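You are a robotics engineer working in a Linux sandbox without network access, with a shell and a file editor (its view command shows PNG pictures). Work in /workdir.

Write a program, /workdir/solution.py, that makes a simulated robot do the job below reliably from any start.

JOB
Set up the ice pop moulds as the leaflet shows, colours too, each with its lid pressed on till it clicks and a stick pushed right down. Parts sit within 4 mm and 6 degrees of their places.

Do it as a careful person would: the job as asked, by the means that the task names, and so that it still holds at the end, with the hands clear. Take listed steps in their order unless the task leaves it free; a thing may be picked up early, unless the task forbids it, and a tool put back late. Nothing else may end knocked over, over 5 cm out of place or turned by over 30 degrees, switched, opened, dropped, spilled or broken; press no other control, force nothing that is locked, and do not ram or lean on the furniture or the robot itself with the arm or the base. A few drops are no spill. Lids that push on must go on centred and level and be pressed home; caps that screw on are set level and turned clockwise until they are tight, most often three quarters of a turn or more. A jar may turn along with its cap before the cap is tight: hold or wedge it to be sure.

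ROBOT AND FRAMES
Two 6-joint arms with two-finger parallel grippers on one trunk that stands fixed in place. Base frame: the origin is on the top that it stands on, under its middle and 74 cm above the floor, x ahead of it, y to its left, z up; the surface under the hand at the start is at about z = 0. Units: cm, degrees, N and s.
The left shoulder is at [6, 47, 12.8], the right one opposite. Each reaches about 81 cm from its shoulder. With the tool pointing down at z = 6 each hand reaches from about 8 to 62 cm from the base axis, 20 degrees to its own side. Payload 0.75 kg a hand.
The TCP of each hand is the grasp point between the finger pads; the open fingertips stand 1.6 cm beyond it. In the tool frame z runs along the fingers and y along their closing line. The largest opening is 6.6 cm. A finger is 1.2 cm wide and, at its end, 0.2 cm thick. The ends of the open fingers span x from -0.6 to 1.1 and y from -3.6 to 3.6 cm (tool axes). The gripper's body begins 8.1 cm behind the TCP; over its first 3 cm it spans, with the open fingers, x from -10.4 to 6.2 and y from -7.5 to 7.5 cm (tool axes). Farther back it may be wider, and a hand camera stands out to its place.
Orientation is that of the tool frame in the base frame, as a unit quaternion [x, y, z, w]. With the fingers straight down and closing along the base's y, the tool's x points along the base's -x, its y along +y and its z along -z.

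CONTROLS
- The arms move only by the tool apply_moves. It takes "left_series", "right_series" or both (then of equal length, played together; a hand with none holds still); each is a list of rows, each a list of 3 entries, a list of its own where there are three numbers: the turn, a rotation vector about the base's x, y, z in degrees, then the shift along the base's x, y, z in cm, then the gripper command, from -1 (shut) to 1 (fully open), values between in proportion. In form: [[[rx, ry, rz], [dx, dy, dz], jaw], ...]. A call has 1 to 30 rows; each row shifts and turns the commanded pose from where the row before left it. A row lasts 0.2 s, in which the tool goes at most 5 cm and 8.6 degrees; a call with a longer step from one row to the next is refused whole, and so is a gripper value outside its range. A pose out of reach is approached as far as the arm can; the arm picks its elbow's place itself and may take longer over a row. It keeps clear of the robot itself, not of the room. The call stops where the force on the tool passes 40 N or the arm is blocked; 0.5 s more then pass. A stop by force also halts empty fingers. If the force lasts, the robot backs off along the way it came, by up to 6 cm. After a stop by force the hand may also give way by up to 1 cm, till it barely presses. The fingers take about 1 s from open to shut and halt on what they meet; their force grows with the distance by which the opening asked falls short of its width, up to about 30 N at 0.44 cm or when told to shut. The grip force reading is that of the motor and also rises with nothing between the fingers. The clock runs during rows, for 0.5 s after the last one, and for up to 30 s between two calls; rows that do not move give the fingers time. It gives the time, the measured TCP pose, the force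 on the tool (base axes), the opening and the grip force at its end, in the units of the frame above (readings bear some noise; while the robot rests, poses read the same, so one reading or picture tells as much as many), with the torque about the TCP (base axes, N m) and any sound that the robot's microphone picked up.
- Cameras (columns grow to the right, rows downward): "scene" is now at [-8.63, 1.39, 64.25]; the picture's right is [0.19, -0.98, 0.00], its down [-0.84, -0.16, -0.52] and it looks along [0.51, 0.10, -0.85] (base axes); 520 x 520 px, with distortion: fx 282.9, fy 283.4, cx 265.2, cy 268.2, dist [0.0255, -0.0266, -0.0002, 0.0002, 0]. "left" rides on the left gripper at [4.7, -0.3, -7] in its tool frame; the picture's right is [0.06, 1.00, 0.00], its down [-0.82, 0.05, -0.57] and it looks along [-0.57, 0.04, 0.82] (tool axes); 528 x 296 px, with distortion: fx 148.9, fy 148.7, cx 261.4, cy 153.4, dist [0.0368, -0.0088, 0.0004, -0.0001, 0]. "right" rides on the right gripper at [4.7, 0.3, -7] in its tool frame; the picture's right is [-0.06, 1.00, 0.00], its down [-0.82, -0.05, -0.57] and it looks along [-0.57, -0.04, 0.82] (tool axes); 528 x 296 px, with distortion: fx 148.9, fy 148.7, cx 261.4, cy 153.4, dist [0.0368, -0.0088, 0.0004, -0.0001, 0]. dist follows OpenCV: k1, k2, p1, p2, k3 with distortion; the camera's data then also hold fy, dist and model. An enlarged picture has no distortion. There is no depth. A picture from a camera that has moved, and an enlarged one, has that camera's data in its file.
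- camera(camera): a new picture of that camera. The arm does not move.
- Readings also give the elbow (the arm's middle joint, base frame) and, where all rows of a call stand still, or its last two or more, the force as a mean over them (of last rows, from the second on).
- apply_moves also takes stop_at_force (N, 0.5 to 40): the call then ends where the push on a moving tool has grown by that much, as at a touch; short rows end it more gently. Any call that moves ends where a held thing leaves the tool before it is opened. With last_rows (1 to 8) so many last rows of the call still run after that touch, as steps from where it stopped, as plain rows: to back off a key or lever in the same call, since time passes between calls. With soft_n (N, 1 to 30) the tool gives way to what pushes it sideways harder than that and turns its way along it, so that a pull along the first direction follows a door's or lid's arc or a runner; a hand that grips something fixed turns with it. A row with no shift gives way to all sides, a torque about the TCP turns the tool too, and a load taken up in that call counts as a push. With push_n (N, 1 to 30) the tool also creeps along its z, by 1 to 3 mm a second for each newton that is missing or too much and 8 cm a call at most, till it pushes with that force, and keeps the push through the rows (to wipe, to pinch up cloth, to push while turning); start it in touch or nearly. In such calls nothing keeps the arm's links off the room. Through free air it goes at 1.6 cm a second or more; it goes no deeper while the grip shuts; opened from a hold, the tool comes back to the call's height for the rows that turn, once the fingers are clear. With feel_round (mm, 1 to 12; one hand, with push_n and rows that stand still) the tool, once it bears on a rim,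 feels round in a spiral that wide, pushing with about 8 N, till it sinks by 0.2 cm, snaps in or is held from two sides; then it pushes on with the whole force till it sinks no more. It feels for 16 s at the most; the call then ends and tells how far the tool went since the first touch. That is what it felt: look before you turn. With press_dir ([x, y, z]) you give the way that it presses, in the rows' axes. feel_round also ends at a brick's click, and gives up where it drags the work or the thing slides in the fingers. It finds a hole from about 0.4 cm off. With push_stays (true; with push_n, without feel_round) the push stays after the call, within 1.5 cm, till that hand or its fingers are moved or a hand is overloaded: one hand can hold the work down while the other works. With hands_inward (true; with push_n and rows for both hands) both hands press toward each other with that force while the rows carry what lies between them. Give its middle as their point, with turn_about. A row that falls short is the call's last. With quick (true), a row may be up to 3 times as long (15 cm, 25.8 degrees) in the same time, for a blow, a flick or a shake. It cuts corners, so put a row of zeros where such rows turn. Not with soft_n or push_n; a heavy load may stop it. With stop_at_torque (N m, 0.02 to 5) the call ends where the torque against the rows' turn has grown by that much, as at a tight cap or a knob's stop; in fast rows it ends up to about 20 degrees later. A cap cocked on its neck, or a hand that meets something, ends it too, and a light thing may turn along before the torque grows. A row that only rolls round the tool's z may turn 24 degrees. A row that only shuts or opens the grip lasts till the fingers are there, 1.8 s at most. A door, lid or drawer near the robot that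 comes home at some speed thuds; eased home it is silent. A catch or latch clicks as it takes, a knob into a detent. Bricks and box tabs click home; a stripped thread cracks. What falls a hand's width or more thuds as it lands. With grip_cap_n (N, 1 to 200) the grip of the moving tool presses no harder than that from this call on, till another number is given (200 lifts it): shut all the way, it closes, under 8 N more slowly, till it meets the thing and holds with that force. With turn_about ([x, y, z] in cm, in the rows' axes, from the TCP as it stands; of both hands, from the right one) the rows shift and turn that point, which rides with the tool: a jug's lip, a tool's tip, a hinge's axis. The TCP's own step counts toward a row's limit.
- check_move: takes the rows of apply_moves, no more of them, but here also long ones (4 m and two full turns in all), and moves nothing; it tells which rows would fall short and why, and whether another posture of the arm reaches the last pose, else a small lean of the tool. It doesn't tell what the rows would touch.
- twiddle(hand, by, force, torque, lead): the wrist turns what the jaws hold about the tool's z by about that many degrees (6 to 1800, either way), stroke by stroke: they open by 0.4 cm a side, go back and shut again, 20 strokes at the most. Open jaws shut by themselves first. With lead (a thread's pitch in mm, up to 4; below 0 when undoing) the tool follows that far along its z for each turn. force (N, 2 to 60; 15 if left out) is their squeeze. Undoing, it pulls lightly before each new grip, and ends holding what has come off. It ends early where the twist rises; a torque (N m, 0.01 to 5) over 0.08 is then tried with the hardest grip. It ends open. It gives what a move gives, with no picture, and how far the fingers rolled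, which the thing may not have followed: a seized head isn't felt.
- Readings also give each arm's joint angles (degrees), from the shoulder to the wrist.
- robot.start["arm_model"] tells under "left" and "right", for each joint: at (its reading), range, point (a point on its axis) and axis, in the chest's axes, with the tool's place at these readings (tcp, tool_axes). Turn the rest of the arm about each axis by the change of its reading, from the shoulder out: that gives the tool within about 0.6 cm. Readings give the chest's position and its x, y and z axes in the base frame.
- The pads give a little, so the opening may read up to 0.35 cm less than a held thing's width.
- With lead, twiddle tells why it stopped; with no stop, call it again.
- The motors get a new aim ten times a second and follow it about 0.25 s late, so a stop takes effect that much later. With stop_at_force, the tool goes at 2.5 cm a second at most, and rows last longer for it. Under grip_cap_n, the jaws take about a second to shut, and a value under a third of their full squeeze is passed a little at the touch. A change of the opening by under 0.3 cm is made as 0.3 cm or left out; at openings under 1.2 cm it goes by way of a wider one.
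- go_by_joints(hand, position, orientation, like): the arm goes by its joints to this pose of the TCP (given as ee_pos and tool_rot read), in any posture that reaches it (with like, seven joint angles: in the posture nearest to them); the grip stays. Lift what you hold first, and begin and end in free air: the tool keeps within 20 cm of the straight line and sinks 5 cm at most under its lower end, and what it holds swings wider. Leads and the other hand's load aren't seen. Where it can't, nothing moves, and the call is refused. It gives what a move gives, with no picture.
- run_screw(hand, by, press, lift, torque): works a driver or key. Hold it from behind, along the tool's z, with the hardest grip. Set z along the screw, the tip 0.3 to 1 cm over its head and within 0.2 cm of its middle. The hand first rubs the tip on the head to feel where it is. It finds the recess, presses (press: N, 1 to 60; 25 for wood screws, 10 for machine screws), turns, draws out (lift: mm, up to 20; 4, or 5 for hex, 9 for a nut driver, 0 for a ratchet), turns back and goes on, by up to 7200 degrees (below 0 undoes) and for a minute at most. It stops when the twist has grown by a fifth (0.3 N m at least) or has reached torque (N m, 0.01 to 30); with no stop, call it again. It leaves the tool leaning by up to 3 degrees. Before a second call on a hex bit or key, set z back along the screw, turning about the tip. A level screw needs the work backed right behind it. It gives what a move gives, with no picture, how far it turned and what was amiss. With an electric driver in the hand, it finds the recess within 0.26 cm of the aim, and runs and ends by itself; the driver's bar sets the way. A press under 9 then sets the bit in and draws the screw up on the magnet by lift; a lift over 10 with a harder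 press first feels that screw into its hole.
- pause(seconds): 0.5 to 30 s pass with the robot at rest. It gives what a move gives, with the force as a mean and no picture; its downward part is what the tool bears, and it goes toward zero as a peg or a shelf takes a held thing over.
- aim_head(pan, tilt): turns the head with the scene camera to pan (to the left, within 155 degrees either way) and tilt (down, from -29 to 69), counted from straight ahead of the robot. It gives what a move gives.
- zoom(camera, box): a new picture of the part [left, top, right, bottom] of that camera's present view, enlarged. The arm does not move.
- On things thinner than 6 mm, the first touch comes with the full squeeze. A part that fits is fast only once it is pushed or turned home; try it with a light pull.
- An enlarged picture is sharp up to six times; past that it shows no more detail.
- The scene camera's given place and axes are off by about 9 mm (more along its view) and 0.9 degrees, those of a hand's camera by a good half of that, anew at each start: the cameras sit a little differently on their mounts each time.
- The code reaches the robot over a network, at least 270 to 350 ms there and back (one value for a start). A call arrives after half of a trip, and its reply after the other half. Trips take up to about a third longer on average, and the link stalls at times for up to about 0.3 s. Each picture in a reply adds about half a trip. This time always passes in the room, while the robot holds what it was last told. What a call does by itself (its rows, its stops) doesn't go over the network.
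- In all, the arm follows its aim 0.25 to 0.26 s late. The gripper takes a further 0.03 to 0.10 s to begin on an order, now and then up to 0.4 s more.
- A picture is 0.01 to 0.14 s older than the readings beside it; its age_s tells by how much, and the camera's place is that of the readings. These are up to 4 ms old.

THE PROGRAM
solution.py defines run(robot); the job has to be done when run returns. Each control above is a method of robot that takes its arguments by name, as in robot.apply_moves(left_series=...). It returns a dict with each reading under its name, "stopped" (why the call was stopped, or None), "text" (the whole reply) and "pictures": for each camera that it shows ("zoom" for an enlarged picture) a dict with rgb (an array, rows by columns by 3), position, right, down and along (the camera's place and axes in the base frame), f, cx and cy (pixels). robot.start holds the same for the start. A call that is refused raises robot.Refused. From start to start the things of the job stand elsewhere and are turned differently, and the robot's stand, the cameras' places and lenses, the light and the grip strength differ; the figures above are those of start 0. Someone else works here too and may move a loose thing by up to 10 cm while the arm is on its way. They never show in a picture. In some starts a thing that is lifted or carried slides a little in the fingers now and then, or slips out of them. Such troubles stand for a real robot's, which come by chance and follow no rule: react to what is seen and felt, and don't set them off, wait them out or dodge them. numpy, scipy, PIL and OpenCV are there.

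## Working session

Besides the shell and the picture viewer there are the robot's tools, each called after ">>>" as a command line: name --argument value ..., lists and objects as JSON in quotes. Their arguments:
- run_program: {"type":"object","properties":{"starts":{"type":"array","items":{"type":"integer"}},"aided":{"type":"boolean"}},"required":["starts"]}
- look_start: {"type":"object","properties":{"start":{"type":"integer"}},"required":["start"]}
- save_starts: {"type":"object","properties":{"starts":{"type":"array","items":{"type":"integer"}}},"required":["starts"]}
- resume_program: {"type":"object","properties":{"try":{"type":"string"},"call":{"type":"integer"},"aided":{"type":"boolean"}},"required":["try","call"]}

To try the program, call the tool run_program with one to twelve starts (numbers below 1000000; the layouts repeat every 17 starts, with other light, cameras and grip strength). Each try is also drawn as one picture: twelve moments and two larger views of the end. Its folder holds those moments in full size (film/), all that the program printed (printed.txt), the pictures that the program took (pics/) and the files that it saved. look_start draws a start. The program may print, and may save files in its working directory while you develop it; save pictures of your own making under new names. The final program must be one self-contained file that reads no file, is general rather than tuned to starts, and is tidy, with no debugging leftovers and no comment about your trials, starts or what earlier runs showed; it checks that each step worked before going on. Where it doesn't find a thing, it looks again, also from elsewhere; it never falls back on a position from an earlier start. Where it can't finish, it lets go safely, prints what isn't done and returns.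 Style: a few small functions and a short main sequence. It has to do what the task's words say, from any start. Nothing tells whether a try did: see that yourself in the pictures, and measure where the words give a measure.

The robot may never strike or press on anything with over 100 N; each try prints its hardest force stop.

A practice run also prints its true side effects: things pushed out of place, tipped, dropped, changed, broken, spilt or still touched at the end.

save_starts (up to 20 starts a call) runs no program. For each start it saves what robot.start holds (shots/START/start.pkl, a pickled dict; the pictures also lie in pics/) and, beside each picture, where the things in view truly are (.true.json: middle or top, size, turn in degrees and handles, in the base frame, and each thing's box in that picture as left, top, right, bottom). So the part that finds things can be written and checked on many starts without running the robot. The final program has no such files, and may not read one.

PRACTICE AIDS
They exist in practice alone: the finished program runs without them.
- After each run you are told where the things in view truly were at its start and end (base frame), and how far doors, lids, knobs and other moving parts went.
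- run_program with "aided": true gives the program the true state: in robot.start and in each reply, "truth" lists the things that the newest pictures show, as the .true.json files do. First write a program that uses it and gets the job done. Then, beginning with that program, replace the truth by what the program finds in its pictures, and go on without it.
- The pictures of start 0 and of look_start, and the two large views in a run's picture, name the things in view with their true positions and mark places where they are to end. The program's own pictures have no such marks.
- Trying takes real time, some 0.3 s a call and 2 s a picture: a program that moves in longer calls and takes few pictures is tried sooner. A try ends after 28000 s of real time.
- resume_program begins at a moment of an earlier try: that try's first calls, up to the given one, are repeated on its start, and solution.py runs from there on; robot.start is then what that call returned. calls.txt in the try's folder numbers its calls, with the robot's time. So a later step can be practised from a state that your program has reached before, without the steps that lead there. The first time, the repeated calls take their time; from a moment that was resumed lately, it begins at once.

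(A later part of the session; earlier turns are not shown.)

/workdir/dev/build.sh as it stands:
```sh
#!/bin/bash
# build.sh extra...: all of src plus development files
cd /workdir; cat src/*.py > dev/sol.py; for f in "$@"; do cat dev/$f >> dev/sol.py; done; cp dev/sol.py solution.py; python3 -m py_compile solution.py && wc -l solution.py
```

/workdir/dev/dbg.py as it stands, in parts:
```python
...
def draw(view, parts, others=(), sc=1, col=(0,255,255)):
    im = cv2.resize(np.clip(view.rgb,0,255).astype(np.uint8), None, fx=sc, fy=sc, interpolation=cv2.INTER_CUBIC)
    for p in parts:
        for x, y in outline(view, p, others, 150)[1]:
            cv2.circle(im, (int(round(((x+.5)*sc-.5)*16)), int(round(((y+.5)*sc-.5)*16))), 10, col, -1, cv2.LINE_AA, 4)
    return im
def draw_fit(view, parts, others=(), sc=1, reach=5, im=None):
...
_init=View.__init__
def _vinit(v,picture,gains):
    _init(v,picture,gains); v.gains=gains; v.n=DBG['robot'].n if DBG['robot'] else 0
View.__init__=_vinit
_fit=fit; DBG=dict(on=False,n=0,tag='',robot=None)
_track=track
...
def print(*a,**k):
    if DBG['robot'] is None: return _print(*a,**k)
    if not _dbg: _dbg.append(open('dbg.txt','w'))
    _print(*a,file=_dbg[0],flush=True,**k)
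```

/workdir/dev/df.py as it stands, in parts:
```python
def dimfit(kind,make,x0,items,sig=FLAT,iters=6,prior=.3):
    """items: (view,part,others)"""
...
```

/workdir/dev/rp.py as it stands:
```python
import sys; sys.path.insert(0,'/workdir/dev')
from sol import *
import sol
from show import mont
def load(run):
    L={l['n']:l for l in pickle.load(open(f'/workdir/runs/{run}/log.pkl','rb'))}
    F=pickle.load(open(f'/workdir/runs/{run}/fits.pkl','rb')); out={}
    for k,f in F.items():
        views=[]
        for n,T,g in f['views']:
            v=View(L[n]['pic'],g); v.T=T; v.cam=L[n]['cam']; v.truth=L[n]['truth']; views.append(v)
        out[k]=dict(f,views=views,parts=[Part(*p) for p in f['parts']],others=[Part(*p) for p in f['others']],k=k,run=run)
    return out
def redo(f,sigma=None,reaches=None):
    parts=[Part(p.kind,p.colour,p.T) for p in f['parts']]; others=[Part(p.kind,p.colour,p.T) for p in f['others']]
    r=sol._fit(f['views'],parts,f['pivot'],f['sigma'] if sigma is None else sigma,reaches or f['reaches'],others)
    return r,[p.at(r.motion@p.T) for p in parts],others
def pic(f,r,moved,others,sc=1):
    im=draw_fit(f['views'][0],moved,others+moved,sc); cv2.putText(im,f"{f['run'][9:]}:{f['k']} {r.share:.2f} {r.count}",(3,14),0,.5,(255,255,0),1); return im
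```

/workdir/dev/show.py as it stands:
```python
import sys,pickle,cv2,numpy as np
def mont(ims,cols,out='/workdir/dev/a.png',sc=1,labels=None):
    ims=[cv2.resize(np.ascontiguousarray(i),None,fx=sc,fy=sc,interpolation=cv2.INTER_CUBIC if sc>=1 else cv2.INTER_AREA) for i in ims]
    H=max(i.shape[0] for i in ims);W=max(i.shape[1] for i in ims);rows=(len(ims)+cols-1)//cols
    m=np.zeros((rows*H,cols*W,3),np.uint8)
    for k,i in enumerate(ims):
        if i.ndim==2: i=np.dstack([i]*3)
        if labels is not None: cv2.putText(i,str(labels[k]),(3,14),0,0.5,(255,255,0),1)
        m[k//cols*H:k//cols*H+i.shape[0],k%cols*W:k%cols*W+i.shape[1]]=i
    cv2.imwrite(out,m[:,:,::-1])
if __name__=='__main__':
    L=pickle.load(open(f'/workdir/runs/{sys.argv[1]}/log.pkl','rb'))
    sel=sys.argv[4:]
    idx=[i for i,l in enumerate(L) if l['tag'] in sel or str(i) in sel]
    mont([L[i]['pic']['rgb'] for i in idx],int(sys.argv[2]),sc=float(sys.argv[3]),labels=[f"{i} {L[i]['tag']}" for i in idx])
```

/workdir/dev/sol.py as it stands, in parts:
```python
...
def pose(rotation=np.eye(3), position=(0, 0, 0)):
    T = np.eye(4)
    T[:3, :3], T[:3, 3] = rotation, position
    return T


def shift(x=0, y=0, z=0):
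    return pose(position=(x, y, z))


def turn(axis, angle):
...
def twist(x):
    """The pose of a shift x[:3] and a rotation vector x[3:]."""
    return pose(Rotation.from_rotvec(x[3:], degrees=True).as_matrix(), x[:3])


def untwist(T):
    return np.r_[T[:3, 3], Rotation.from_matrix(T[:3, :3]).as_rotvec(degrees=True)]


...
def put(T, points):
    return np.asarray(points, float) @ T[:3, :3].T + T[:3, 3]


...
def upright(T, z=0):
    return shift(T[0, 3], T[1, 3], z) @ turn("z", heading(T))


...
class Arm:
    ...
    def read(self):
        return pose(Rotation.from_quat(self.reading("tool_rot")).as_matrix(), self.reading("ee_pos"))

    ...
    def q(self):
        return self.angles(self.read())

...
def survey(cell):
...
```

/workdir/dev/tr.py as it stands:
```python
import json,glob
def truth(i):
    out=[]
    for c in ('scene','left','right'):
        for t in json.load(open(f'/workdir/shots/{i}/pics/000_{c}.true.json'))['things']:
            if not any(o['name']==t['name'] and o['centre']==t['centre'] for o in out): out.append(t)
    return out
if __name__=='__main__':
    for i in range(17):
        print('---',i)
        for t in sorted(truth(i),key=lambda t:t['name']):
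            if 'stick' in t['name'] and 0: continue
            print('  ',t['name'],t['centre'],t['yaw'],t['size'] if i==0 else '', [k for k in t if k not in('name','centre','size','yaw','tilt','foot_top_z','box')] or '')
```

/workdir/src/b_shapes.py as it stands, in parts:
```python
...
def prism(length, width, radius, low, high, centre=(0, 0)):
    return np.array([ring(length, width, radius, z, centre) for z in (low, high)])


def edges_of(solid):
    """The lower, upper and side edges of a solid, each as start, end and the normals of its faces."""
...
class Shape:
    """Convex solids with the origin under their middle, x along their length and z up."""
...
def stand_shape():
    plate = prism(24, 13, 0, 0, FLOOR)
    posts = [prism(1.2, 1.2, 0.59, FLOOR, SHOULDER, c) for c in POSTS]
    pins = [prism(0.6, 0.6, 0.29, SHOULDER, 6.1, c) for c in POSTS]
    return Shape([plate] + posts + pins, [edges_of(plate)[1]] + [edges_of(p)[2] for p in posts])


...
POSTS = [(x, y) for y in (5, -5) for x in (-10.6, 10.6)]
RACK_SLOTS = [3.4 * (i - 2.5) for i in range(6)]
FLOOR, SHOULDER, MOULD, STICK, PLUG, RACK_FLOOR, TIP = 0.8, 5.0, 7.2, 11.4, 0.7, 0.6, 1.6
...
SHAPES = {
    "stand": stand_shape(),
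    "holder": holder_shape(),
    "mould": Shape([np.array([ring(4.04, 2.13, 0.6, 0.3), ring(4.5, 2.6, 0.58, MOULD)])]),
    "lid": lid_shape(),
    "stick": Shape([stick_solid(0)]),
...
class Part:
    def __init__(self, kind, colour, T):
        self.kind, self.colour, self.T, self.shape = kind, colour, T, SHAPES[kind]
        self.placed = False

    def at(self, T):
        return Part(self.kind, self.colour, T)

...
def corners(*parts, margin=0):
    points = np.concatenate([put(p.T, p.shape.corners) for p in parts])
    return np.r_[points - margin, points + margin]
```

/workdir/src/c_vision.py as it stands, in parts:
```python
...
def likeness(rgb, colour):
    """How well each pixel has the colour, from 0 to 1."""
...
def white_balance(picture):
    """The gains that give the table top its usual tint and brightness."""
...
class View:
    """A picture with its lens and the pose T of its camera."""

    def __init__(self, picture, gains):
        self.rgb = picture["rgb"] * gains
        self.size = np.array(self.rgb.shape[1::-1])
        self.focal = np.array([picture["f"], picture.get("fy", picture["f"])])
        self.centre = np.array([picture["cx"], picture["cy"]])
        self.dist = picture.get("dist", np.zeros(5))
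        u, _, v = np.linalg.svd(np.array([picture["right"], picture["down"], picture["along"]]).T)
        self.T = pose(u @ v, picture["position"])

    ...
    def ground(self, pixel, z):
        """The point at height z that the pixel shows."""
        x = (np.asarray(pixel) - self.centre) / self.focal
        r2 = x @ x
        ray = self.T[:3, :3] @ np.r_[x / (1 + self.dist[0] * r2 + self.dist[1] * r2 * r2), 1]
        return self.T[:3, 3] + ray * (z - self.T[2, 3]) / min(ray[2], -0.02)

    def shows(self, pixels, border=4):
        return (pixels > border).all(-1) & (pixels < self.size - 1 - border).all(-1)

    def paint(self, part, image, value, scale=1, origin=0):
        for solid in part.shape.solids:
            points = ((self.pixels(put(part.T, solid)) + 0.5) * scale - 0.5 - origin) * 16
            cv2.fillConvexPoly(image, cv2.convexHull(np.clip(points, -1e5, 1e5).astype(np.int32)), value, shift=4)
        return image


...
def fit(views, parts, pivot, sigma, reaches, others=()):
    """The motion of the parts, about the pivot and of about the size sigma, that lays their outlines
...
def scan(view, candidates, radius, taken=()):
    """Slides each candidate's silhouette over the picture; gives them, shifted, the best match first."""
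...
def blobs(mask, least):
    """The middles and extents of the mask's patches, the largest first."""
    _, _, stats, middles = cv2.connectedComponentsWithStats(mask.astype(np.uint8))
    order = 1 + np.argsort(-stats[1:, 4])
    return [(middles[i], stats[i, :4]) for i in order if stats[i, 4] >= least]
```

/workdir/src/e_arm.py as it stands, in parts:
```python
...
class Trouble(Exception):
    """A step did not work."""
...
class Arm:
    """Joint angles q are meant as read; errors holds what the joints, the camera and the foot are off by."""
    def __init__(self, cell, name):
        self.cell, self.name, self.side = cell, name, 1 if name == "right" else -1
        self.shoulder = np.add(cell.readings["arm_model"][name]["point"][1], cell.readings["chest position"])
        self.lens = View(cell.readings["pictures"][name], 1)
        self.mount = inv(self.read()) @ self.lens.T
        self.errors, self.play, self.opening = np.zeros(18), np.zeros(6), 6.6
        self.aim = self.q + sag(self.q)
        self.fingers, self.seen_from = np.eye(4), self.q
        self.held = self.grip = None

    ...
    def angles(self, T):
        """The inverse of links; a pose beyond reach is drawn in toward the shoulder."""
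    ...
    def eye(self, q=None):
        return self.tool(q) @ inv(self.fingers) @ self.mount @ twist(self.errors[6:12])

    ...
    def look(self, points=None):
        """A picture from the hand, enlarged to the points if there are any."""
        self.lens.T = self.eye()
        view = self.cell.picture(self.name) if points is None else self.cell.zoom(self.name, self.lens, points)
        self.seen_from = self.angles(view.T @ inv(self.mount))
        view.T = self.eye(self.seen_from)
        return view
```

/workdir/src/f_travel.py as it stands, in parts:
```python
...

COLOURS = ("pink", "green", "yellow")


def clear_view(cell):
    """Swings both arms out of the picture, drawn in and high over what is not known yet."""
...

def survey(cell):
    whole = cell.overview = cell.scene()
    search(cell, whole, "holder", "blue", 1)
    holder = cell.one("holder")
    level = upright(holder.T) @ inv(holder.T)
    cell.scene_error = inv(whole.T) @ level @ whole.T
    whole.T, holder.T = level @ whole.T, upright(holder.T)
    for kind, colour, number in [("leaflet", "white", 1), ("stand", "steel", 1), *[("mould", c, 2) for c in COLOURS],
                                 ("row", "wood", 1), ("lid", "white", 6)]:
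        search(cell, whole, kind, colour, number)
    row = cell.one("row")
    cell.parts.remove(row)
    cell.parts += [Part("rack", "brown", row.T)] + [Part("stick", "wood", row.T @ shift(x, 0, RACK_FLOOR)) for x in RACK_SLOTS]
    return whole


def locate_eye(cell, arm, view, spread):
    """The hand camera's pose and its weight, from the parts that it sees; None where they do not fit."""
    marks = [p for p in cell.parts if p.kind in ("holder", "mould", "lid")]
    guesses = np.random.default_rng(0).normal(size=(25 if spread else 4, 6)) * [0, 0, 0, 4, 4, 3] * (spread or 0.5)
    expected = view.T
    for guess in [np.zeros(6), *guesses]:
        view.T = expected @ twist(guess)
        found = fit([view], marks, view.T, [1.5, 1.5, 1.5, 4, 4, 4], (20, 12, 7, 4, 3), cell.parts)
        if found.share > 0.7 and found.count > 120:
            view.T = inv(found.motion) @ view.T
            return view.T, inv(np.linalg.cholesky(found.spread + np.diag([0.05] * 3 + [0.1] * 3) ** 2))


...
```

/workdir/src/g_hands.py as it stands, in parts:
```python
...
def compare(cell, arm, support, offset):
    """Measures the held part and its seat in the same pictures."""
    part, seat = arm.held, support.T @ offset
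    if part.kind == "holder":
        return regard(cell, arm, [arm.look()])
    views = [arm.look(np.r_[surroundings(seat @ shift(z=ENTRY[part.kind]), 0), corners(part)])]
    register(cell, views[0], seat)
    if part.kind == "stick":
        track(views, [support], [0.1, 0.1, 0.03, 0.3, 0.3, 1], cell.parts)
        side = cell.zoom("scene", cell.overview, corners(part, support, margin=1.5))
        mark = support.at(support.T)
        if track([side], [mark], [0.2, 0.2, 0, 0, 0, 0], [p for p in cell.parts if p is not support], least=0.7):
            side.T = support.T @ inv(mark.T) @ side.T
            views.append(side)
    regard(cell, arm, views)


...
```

```bash
cd /workdir/dev; for s in 3 7 12 16; do grep -vE '^(blue|white|steel|pink|green|yellow|brown|wood)' ../runs/013_start$s/dbg.txt | cut -c1-180; done; python3 - <<'E'
import cv2,pickle
from show import mont
ims=[cv2.imread(f'/workdir/runs/013_start{s}/f003.jpg')[:,:,::-1] for s in (3,7,12)]
L=pickle.load(open('/workdir/runs/013_start16/log.pkl','rb'))
ims+=[l['pic']['rgb'] for l in L if l['tag']=='cal' and l['cam']=='left'][:3]
mont(ims,3,sc=1.2)
E
```

```text
{'pink': (np.float32(28.2), np.int64(27)), 'green': (np.float32(4.6), np.int64(72)), 'yellow': (np.float32(38.6), np.int64(50))}
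{'pink': (np.float32(28.0), np.int64(44)), 'green': (np.float32(4.6), np.int64(23)), 'yellow': (np.float32(42.5), np.int64(66))}
[['pink', 'yellow', 'green'], ['green', 'pink', 'yellow']]
right 9 [ 1.21 -0.03  0.23 -3.58  0.99  2.5  -0.01 -0.5   0.03 -0.19  0.14  0.12 -0.55  1.01 -0.08  0.02  0.04  0.03] 0.3782338111579175
   fit#1 c42 fingersx1 ok 0.82 n 40 tries 1 [ 0.17  0.02  0.05 -0.   -0.    0.  ]
   fingers [0.17 0.02 0.05]
left 9 [ 0.45  0.12  0.08 -0.73 -0.19  1.53  0.5  -0.19  0.58  0.08  0.04  0.01 -0.73  0.56  0.02  0.02 -0.04  0.29] 0.31929339123036726
   fit#2 c61 fingersx1 ok 0.76 n 42 tries 9 [ 0.24 -0.05  0.03  0.    0.   -0.01]
   fingers [ 0.24 -0.05  0.03]
MOUNT blue holder c 61 t 104.3
plan blue holder right direct 0.0 relay inf 0.8 0.0
   fit#3 c64 standx1 FAILED 0.53 n 122 tries 9 [ 0. -0.  0. -0. -0.  0.]
TROUBLE the stand is not where it was
cpu 5.747615209
{'pink': (np.float32(22.8), np.int64(27)), 'green': (np.float32(7.5), np.int64(72)), 'yellow': (np.float32(54.0), np.int64(49))}
{'pink': (np.float32(23.3), np.int64(44)), 'green': (np.float32(7.3), np.int64(24)), 'yellow': (np.float32(58.6), np.int64(66))}
[['pink', 'yellow', 'green'], ['green', 'pink', 'yellow']]
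right 9 [-0.03 -0.23  0.48 -1.18  1.74 -1.47 -0.27 -0.17  0.52 -0.12  0.41  0.21 -0.03  1.66 -0.01  0.09  0.07  0.04] 0.33073393303796234
   fit#1 c42 fingersx1 ok 0.79 n 42 tries 1 [ 0.23  0.04 -0.08  0.   -0.   -0.01]
   fingers [ 0.23  0.04 -0.08]
left 8 [ 0.17 -0.12  0.09  0.77  0.55  0.62  0.42 -0.04 -0.3  -0.3   0.17  0.09 -0.06  1.35  0.07 -0.04  0.05  0.06] 0.32552644898451083
   fit#2 c61 fingersx1 ok 0.79 n 37 tries 1 [ 0.13  0.05  0.05  0.    0.   -0.01]
   fingers [0.13 0.05 0.05]
MOUNT blue holder c 61 t 100.4
plan blue holder right direct 0.016347349427248758 relay inf 0.8 0.0
   fit#3 c64 standx1 FAILED 0.58 n 140 tries 9 [ 0. -0.  0. -0. -0. -0.]
TROUBLE the stand is not where it was
cpu 5.974752762
{'pink': (np.float32(29.1), np.int64(31)), 'green': (np.float32(10.5), np.int64(75)), 'yellow': (np.float32(56.2), np.int64(53))}
{'pink': (np.float32(28.7), np.int64(48)), 'green': (np.float32(10.4), np.int64(28)), 'yellow': (np.float32(60.5), np.int64(70))}
[['pink', 'yellow', 'green'], ['green', 'pink', 'yellow']]
right 9 [-0.24  0.   -0.53 -0.12  0.49  0.81 -0.06  0.08  0.5  -0.32  0.04  0.04 -0.5  -0.76 -0.09  0.1   0.11 -0.39] 0.3296768282677623
   fit#1 c41 fingersx1 ok 0.85 n 44 tries 1 [ 0.19 -0.01  0.01  0.01  0.   -0.02]
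   fingers [ 0.19 -0.01  0.01]
left 9 [ 0.27  0.09 -0.53  0.32  0.66  3.55 -0.01  0.12  0.75 -0.09 -0.   -0.03  0.26 -0.91 -0.08  0.    0.01 -0.28] 0.2653714158915553
   fit#2 c60 fingersx1 ok 0.85 n 46 tries 1 [ 0.33 -0.03  0.12  0.   -0.   -0.  ]
   fingers [ 0.33 -0.03  0.12]
MOUNT blue holder c 60 t 98.1
plan blue holder right direct 0.0 relay inf 0.8 0.0
   fit#3 c63 standx1 FAILED 0.54 n 127 tries 9 [ 0.  0.  0.  0.  0. -0.]
TROUBLE the stand is not where it was
cpu 5.690160712
{'pink': (np.float32(28.3), np.int64(30)), 'green': (np.float32(10.3), np.int64(73)), 'yellow': (np.float32(58.2), np.int64(52))}
{'pink': (np.float32(27.8), np.int64(45)), 'green': (np.float32(9.8), np.int64(24)), 'yellow': (np.float32(58.2), np.int64(67))}
[['pink', 'yellow', 'green'], ['green', 'pink', 'yellow']]
right 8 [ 0.51 -0.76  0.25  0.98  2.23  1.42 -0.37  0.45 -0.93 -0.17 -0.23 -0.12 -0.4   0.47 -1.15  0.06 -0.16 -0.07] 1.2886307298415451
   fit#1 c45 fingersx1 ok 0.76 n 32 tries 1 [ 0.02 -0.11 -0.03  0.   -0.    0.  ]
   fingers [ 0.02 -0.11 -0.03]
left 0 [0. 0. 0. 0. 0. 0. 0. 0. 0. 0. 0. 0. 0. 0. 0. 0. 0. 0.] nan
TROUBLE the left hand's camera does not make out the parts
cpu 18.443077723000002
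```

View /workdir/dev/a.png

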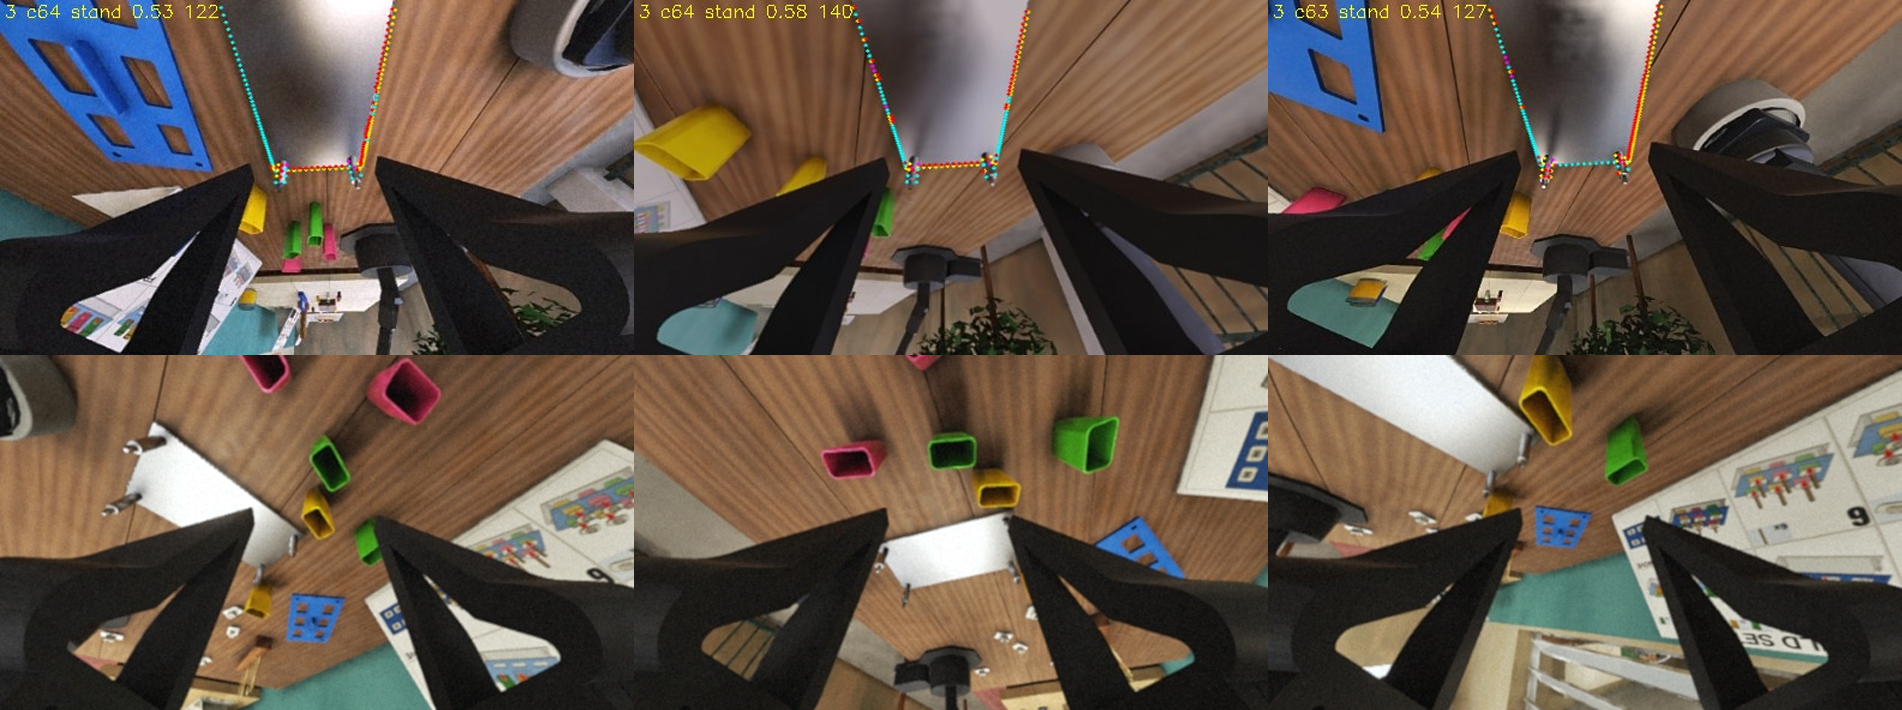

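```bash
cd /workdir/dev; cat > mapcheck.py <<'E'
import sys,re,numpy as np
from tr import truth
def check(run):
    s=int(run.split('start')[1])%17; tr=truth(s); A=[];B=[];N=[]
    for l in open(f'/workdir/runs/{run}/dbg.txt'):
        m=re.match(r'(\w+) (holder|stand|mould|lid|stick) \[(.*)\] (.*)',l)
        if not m: continue
        p=np.array(m[3].split(),float)[:2]; key={'holder':'holder','stand':'stand','mould':m[1],'lid':'lid','stick':'pop stick'}[m[2]]
        c=[t for t in tr if key in t['name']]; t=min(c,key=lambda t:np.linalg.norm(p-t['centre'][:2]))
        if np.linalg.norm(p-t['centre'][:2])<3: A.append(p);B.append(t['centre'][:2]);N.append(m[2])
    A,B=np.array(A),np.array(B); a,b=A-A.mean(0),B-B.mean(0); u,_,v=np.linalg.svd(a.T@b); e=a@u@v-b
    print(run,len(A),'rms',np.sqrt((e**2).sum(1).mean()).round(2),'scale',(np.linalg.norm(a)/np.linalg.norm(b)).round(3),' '.join(f'{n[:2]}{np.linalg.norm(x):.1f}' for n,x in zip(N,e)))
for r in sys.argv[1:]: check(r)
E
python3 mapcheck.py 013_start3 013_start7 013_start12 013_start16; sed -i 's/for k,f in F.items():/for k,f in F.items():/' rp.py; python3 - <<'E'
import re
s=open('rp.py').read()
a=s.index('def redo'); s=s[:a]+'''def redo(f,sigma=None,least=None):
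    parts=[Part(p.kind,p.colour,p.T) for p in f['parts']]; others=[Part(p.kind,p.colour,p.T) for p in f['others']]
    sol._track(f['views'],parts,f['sigma'] if sigma is None else sigma,others,f['pivot'],0 if least is None else least)
    r=sol._fit(f['views'],parts,f['pivot'],[1e-4]*6,[int(2*min(f['views'][0].focal[0],700)/300+2)],others)
    return r,parts,others
def pic(f,r,moved,others,sc=1,i=0):
    im=draw_fit(f['views'][i],moved,others+moved,sc); cv2.putText(im,f"{f['run'][9:]}:{f['k']} {r.share:.2f} {r.count}",(3,14),0,.5,(255,255,0),1); return im
exec(open('/workdir/dev/df.py').read())
'''
open('rp.py','w').write(s)
E
python3 - <<'E'
from rp import *
def make(x):
    plate = prism(x[0], x[1], 0, 0, x[2])
    posts = [prism(x[3], x[3], x[3]/2-.01, x[2], SHOULDER, c) for c in POSTS]
    pins = [prism(0.6, 0.6, 0.29, SHOULDER, 6.1, c) for c in POSTS]
    return Shape([plate] + posts + pins, [edges_of(plate)[1]] + [edges_of(p)[2] for p in posts])
items=[]
for run in ('013_start3','013_start7','013_start12','012_start3','012_start12'):
    for f in load(run).values():
        if f['parts'][0].kind=='stand': items.append((f['views'][0],f['parts'][0],[]))
print(len(items)); dimfit('stand',make,np.array([24,13,.5,1.2]),items,[.5,.5,.05,.1,.1,2],4)
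dimfit('stand',lambda x:make([24,13,x[0],x[1]]),np.array([.5,1.2]),items,[.5,.5,.05,.1,.1,2],4)
E
```

```text
013_start3 16 rms 0.14 scale 0.997 ho0.0 st0.2 mo0.2 mo0.2 mo0.1 mo0.1 mo0.1 mo0.1 li0.1 li0.1 st0.1 st0.1 st0.2 st0.1 st0.1 st0.1
013_start7 16 rms 0.16 scale 0.999 ho0.1 st0.2 mo0.1 mo0.1 mo0.0 mo0.1 mo0.0 mo0.1 li0.2 li0.1 st0.2 st0.1 st0.2 st0.0 st0.1 st0.4
013_start12 16 rms 0.13 scale 0.999 ho0.1 st0.1 mo0.0 mo0.1 mo0.1 mo0.1 mo0.1 mo0.1 li0.1 li0.2 st0.0 st0.1 st0.2 st0.1 st0.0 st0.3
013_start16 13 rms 1.37 scale 1.008 ho1.1 mo0.7 mo0.2 mo0.5 mo0.8 li1.4 li2.3 st1.4 st1.5 st1.5 st1.4 st1.4 st2.0
5
[23.99 12.98  0.47  1.21] 0.86 0.78
[23.98 12.97  0.46  1.2 ] 0.876 0.82
[23.97 12.97  0.44  1.2 ] 0.878 0.83
[23.97 12.97  0.45  1.21] 0.88 0.83
[0.44 1.21] 0.855 0.79
[0.42 1.21] 0.87 0.81
[0.41 1.21] 0.875 0.82
[0.41 1.21] 0.879 0.84
```

```bash
cd /workdir; sed -i 's/plate = prism(24, 13, 0, 0, FLOOR)/plate = prism(24, 13, 0, 0, 0.42)/; s/prism(1.2, 1.2, 0.59, FLOOR, SHOULDER, c)/prism(1.2, 1.2, 0.59, 0.42, SHOULDER, c)/' src/b_shapes.py; dev/build.sh dbg.py; cd dev; grep -E '^(blue|white|steel|pink|green|yellow|brown)' ../runs/013_start16/dbg.txt | tr '\n' ';'; python3 - <<'E'
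from rp import *
L=pickle.load(open('/workdir/runs/013_start16/log.pkl','rb')); g=white_balance(L[0]['pic']); whole=View(L[0]['pic'],g); v=View(L[1]['pic'],g); v.T=whole.T
p=Part('holder','blue',shift(55.5,-20.7)@turn('z',-60))
r=fit([v],[p],p.T,[1.5,1.5,1.5,3,3,3],(25,14,9,5,3,3)); q=p.at(r.motion@p.T); print(r.share,r.count,untwist(q.T),np.sqrt(np.diag(r.spread)))
mont([draw_fit(v,[q],[],1,3),cv2.resize(cv2.imread('/workdir/runs/013_start16/survey.png')[100:900,:,::-1],None,fx=.7,fy=.7)],2,sc=1.3)
E
```

```text
1151 solution.py
blue holder [ 53.89 -19.41   0.  ] 121.7;white leaflet [56.08 17.6  -0.  ] -87.1;pink mould [28.84 22.54  0.  ] 12.4;green mould [41.1  10.25 -0.  ] 104.6;yellow mould [30.92  8.86 -0.  ] 166.6;yellow mould [ 35.22 -13.4   -0.  ] -2.6;white lid [ 34.25 -26.57   0.  ] 73.4;white lid [ 38.43 -35.8   -0.  ] 106.3;white lid [ 28.58 -44.02   0.  ] 118.7;white lid [ 25.13 -35.28   0.  ] 147.6;brown rack [ 49.64 -44.84  -0.  ] 102.6;0.46551724137931033 108 [ 55.1  -20.8   -0.81  -1.63  -0.36 -59.48] [0.68 0.55 0.75 0.92 1.13 0.91]
```

View /workdir/dev/a.png

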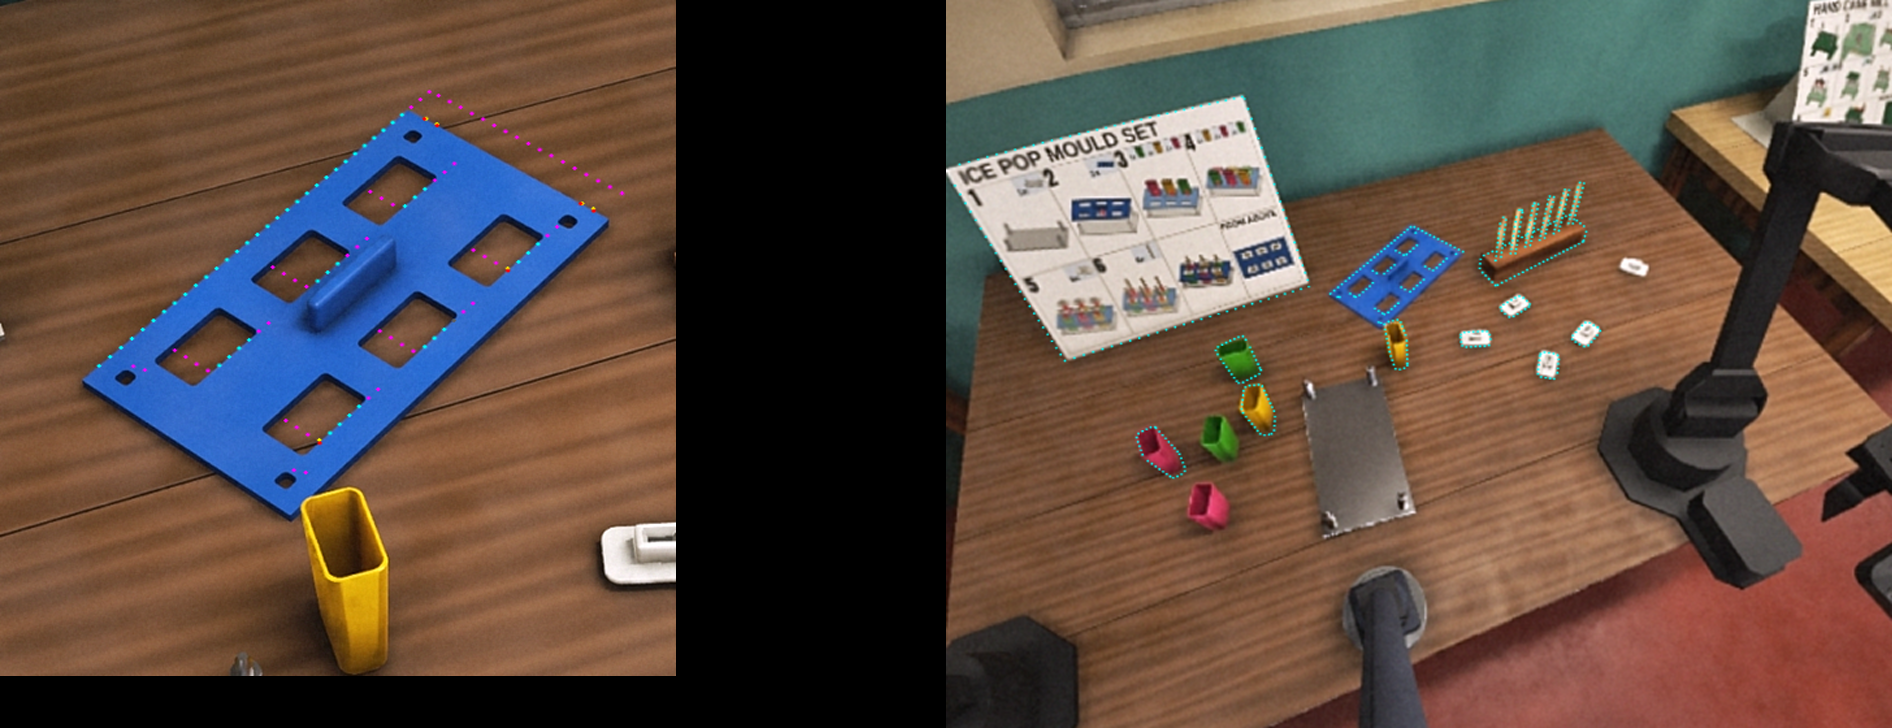

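```bash
cd /workdir; cat > src/d_cell.py <<'E'
# ---------------------------------------------------------------- the table and what is on it

COLOURS = ("pink", "green", "yellow")
STOCK = [("holder", "blue", 1), ("leaflet", "white", 1), ("stand", "steel", 1), *[("mould", c, 2) for c in COLOURS],
         ("row", "wood", 1), ("lid", "white", 6)]
FLAT = [1, 1, 0.05, 0, 0, 6]


class Cell:
    """The robot's link, its latest readings, and the parts that are known."""

    def __init__(self, robot):
        self.robot, self.readings, self.parts, self.heard = robot, robot.start, [], ""
        self.gains = {name: white_balance(p) for name, p in robot.start["pictures"].items()}
        self.scene_error, self.overview = np.eye(4), None
        self.arms = [Arm(self, "left"), Arm(self, "right")]
        self.fixtures = [Part("pole", "black", np.eye(4))]
        self.fixtures += [Part("foot", "black", shift(*arm.shoulder[:2])) for arm in self.arms]

    def all(self, kind, placed=None):
        return [p for p in self.parts if p.kind == kind and placed in (None, p.placed)]

    def one(self, kind):
        if not self.all(kind):
            raise Trouble(f"the {kind} is not to be seen")
        return self.all(kind)[0]

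    def assembly(self):
        return [p for p in self.parts if p.placed]

    def picture(self, camera):
        return View(self.robot.camera(camera=camera)["pictures"][camera], self.gains[camera], camera)

    def scene(self):
        self.overview = self.picture("scene")
        self.overview.T = self.overview.T @ self.scene_error
        return self.overview

    def zoom(self, whole, points, margin=6):
        """An enlarged picture of the points, from where the whole one was taken."""
        u = whole.pixels(points)
        low, high = np.maximum(u.min(0) - margin, 0), np.minimum(u.max(0) + margin, whole.size)
        half = whole.size / 2 * np.clip(((high - low) / whole.size).max(), 1 / 6, 1)
        middle = np.clip((low + high) / 2, half, whole.size - half)
        reply = self.robot.zoom(camera=whole.camera, box=[int(v) for v in np.r_[middle - half, middle + half]])
        view = View(reply["pictures"]["zoom"], self.gains[whole.camera], whole.camera)
        view.T = whole.T
        return view


def resting(kind, colour, middle):
    """The ways in which a part can rest on the table with its middle over the given point."""
    step = 15 if kind in ("mould", "lid") else 6
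    turns = range(-150, -29, step) if kind == "leaflet" else range(0, 180, step)
    parts = [Part(kind, colour, turn("z", angle)) for angle in turns]
    return [p.at(shift(*(middle - p.middle)[:2]) @ p.T) for p in parts]


def identify(cell, whole, kind, colour, pixel, extent, sigma):
    """The part that a patch of its colour in the whole picture shows, or None."""
    guesses = resting(kind, colour, whole.ground(pixel, SHAPES[kind].middle[2]))
    view = cell.zoom(whole, corners(*guesses))
    radius = 0.4 * max(extent[2:]) * view.focal[0] / whole.focal[0]
    best, most = None, 50
    for guess in scan(view, guesses, radius, cell.parts)[:3]:
        found = fit([view], [guess], guess.T, sigma, (14, 9, 9) if kind == "row" else (14, 9, 5, 3, 3), cell.parts)
        if found.share > 0.5 and found.count > most:
            best, most = guess.at(found.motion @ guess.T), found.count
            best.view = view
    return best


def search(cell, whole, kind, colour, number, sigma=FLAT):
    """Looks for parts of a kind among the unexplained patches of their colour, till there are enough."""
    mask = (likeness(cv2.GaussianBlur(whole.rgb, (3, 3), 0.6), colour) > 0.5).astype(np.uint8)
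    if kind in ("row", "leaflet"):
        mask = cv2.morphologyEx(mask, cv2.MORPH_CLOSE, np.ones((13, 13) if kind == "row" else (5, 5)))
    if kind == "lid":
        mask &= whole.rgb.min(2) > 95
    for _ in range(number + 6):
        if sum(p.colour == colour for p in cell.all(kind)) >= number:
            return
        known = np.zeros_like(mask)
        for part in cell.parts:
            whole.paint(part, known, 1)
        mask &= 1 - cv2.dilate(known, np.ones((5, 5)))
        ranked = []
        for pixel, extent in blobs(cv2.morphologyEx(mask, cv2.MORPH_OPEN, np.ones((3, 3))), 25):
            point = whole.ground(pixel, SHAPES[kind].middle[2])
            sample = whole.paint(resting(kind, colour, point)[5], np.zeros_like(mask), 1)
            size = max(extent[2:]) / max(*cv2.boundingRect(sample)[2:], 1)
            if -12 < point[0] < 90 and abs(point[1]) < 80 and norm(point[:2]) > 6 and 0.4 < size < 2.6:
                ranked.append((abs(np.log(size)), pixel, extent))
        if not ranked:
            return
        _, pixel, (left, top, width, height) = min(ranked, key=lambda item: item[0])
        part = identify(cell, whole, kind, colour, pixel, (left, top, width, height), sigma)
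        if part:
            cell.parts.append(part)
        else:
            mask[top:top + height, left:left + width] = 0


def level(cell, whole):
    """Corrects the height and tilt of the scene camera so that the parts that it shows stand on the table."""
    parts = [p for p in cell.parts if p.kind in ("holder", "stand", "mould", "lid")]
    fits = [fit([p.view], [p], p.T, [4, 4, 4, 4, 4, 6], (7, 4, 3, 3), cell.parts) for p in parts]
    seen = [(f.motion @ p.T, inv(np.linalg.cholesky(f.spread[2:5, 2:5]))) for p, f in zip(parts, fits)]

    def corrected(x):
        return whole.T @ inv(cell.scene_error) @ twist(x) @ inv(whole.T)

    def misfits(x):
        M = corrected(x)
        return np.concatenate([x / 0.7] + [3 * weight @ untwist(inv(upright(M @ T)) @ M @ T)[2:5] for T, weight in seen])

    x = least_squares(misfits, np.zeros(6), loss="soft_l1").x
    pixels = [whole.pixels(p.middle) for p in cell.parts]
    whole.T, cell.scene_error = corrected(x) @ whole.T, twist(x)
    for part, pixel in zip(cell.parts, pixels):
        part.T, part.view.T = upright(part.T), whole.T
        part.T[:3, 3] += whole.ground(pixel, part.middle[2]) - part.middle
        reaches = (9, 9) if part.kind == "row" else (9, 5, 3)
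        part.T = upright(fit([part.view], [part], part.T, FLAT, reaches, cell.parts).motion @ part.T)


def survey(cell):
    """Finds the parts in the picture of the scene camera."""
    whole = cell.scene()
    for sigma in ([1, 1, 1.2, 0.7, 0.7, 6], FLAT):
        for entry in STOCK:
            search(cell, whole, *entry, sigma)
        level(cell, whole)
    row = cell.one("row")
    cell.parts.remove(row)
    cell.parts += [Part("rack", "brown", row.T)]
    cell.parts += [Part("stick", "wood", row.T @ shift(x, 0, RACK_FLOOR)) for x in RACK_SLOTS]
    return whole


E
python3 - <<'E'
p='/workdir/src/f_travel.py'; s=open(p).read()
a=s.index('def survey(cell):'); b=s.index('def locate_eye'); s=s[:a]+s[b:]
s=s.replace('COLOURS = ("pink", "green", "yellow")\n\n\n','')
open(p,'w').write(s)
p='/workdir/src/c_vision.py'; s=open(p).read()
s=s.replace('''    def __init__(self, picture, gains):
        self.rgb = picture["rgb"] * gains
''','''    def __init__(self, picture, gains, camera=None):
        self.rgb, self.camera = picture["rgb"] * gains, camera
''').replace('''        self.T = pose(u @ v, picture["position"])''','''        self.T = self.read = pose(u @ v, picture["position"])''')
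open(p,'w').write(s)
p='/workdir/src/b_shapes.py'; s=open(p).read()
s=s.replace("        self.placed = False\n","        self.placed, self.view = False, None\n"); open(p,'w').write(s)
p='/workdir/src/e_arm.py'; s=open(p).read()
s=s.replace('["pictures"][name], 1)','["pictures"][name], 1, name)').replace("self.cell.zoom(self.name, self.lens, points)","self.cell.zoom(self.lens, points)").replace("self.angles(view.T @ inv(self.mount))","self.angles(view.read @ inv(self.mount))")
open(p,'w').write(s)
p='/workdir/src/g_hands.py'; s=open(p).read()
s=s.replace('cell.zoom("scene", cell.overview,','cell.zoom(cell.overview,'); open(p,'w').write(s)
p='/workdir/dev/dbg.py'; s=open(p).read()
s=s.replace("def _vinit(v,picture,gains):\n    _init(v,picture,gains)","def _vinit(v,picture,gains,camera=None):\n    _init(v,picture,gains,camera)"); open(p,'w').write(s)
E
dev/build.sh dbg.py; cd dev; cat > fake.py <<'E'
from rp import *
from tr import truth
class Fake:
    def __init__(s,run,tag='survey'):
        L=pickle.load(open(f'/workdir/runs/{run}/log.pkl','rb')); s.src=[l['pic'] for l in L if l['tag']==tag and l['cam']=='scene']
        s.s=int(run.split('start')[1]); s.start=pickle.load(open(f'/workdir/shots/{s.s%17}/start.pkl','rb')); s.n=0
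        s.start['pictures']['scene']=s.src[0]
    def camera(s,camera): return dict(pictures={camera:s.src[0]})
    def zoom(s,camera,box):
        s.n+=1; w=s.src[0]; k=520/(box[2]-box[0]); p=dict(w,f=w['f']*k,cx=(w['cx']-box[0])*k,cy=(w['cy']-box[1])*k); p.pop('dist'); p.pop('fy')
        v=View(p,1); y,x=np.mgrid[:520,:520]; P=put(v.T,np.stack([(x-p['cx'])/p['f'],(y-p['cy'])/p['f'],0*x+1],-1)*50); im=np.zeros((520,520,3),np.uint8)
        for q in sorted(s.src,key=lambda q:q['f']):
            sv=View(q,1); u=sv.pixels(P).astype(np.float32); m=sv.shows(u,1)
            if m.any(): im[m]=cv2.remap(q['rgb'],u,None,cv2.INTER_CUBIC)[m]
        return dict(pictures=dict(zoom=dict(p,rgb=im)))
def mapcheck(cell,s):
    tr=truth(s%17); A=[];B=[]
    for p in cell.parts:
        key={'holder':'holder','stand':'stand','mould':p.colour,'lid':'lid','stick':'pop stick'}.get(p.kind); c=[t for t in tr if key and key in t['name']]
        if c:
            t=min(c,key=lambda t:norm(p.T[:2,3]-t['centre'][:2]))
            if norm(p.T[:2,3]-t['centre'][:2])<3: A.append(p.T[:2,3]);B.append(t['centre'][:2])
    A,B=np.array(A),np.array(B); a,b=A-A.mean(0),B-B.mean(0); u,_,v=np.linalg.svd(a.T@b); e=norm(a@u@v-b,axis=1)
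    return f"n {len(A)} rms {np.sqrt((e**2).mean()):.2f} max {e.max():.2f} scale {norm(a)/norm(b):.3f}"
if __name__=='__main__':
    ims=[]
    for run in sys.argv[1:]:
        r=Fake(run); cell=Cell(r); t=time.process_time()
        try: w=survey(cell)
        except Trouble as e: print(e); w=cell.overview
        print(run,mapcheck(cell,r.s),dict(collections.Counter(p.kind for p in cell.parts)),untwist(cell.scene_error),'zooms',r.n,round(time.process_time()-t,1)); ims.append(draw(w,cell.parts,cell.parts,1.3)[100:560])
    mont(ims,3)
E
python3 fake.py 009_start0 009_start1 013_start3 010_start4 008_start6 013_start7 013_start12 008_start13 009_start15 013_start16 2>&1 | cut -c1-220
```

```text
1172 solution.py
009_start0 n 16 rms 0.09 max 0.23 scale 1.000 {'holder': 1, 'leaflet': 1, 'stand': 1, 'mould': 6, 'lid': 6, 'rack': 1, 'stick': 6} [-0.    0.25  0.45  0.43  0.04 -0.02] zooms 18 12.1
009_start1 n 16 rms 0.12 max 0.24 scale 1.003 {'holder': 1, 'leaflet': 1, 'stand': 1, 'mould': 6, 'lid': 6, 'rack': 1, 'stick': 6} [-0.   -0.14 -0.24 -0.13  0.52 -0.28] zooms 16 9.9
013_start3 n 16 rms 0.10 max 0.26 scale 1.001 {'holder': 1, 'leaflet': 1, 'stand': 1, 'mould': 6, 'lid': 6, 'rack': 1, 'stick': 6} [ 0.   -0.21 -0.31  0.51  0.03 -0.02] zooms 18 12.9
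Traceback (most recent call last):
  File "/workdir/dev/fake.py", line 28, in <module>
    r=Fake(run); cell=Cell(r); t=time.process_time()
  File "/workdir/dev/fake.py", line 5, in __init__
    L=pickle.load(open(f'/workdir/runs/{run}/log.pkl','rb')); s.src=[l['pic'] for l in L if l['tag']==tag and l['cam']=='scene']
                  ~~~~^^^^^^^^^^^^^^^^^^^^^^^^^^^^^^^^^^^^^
FileNotFoundError: [Errno 2] No such file or directory: '/workdir/runs/010_start4/log.pkl'
```

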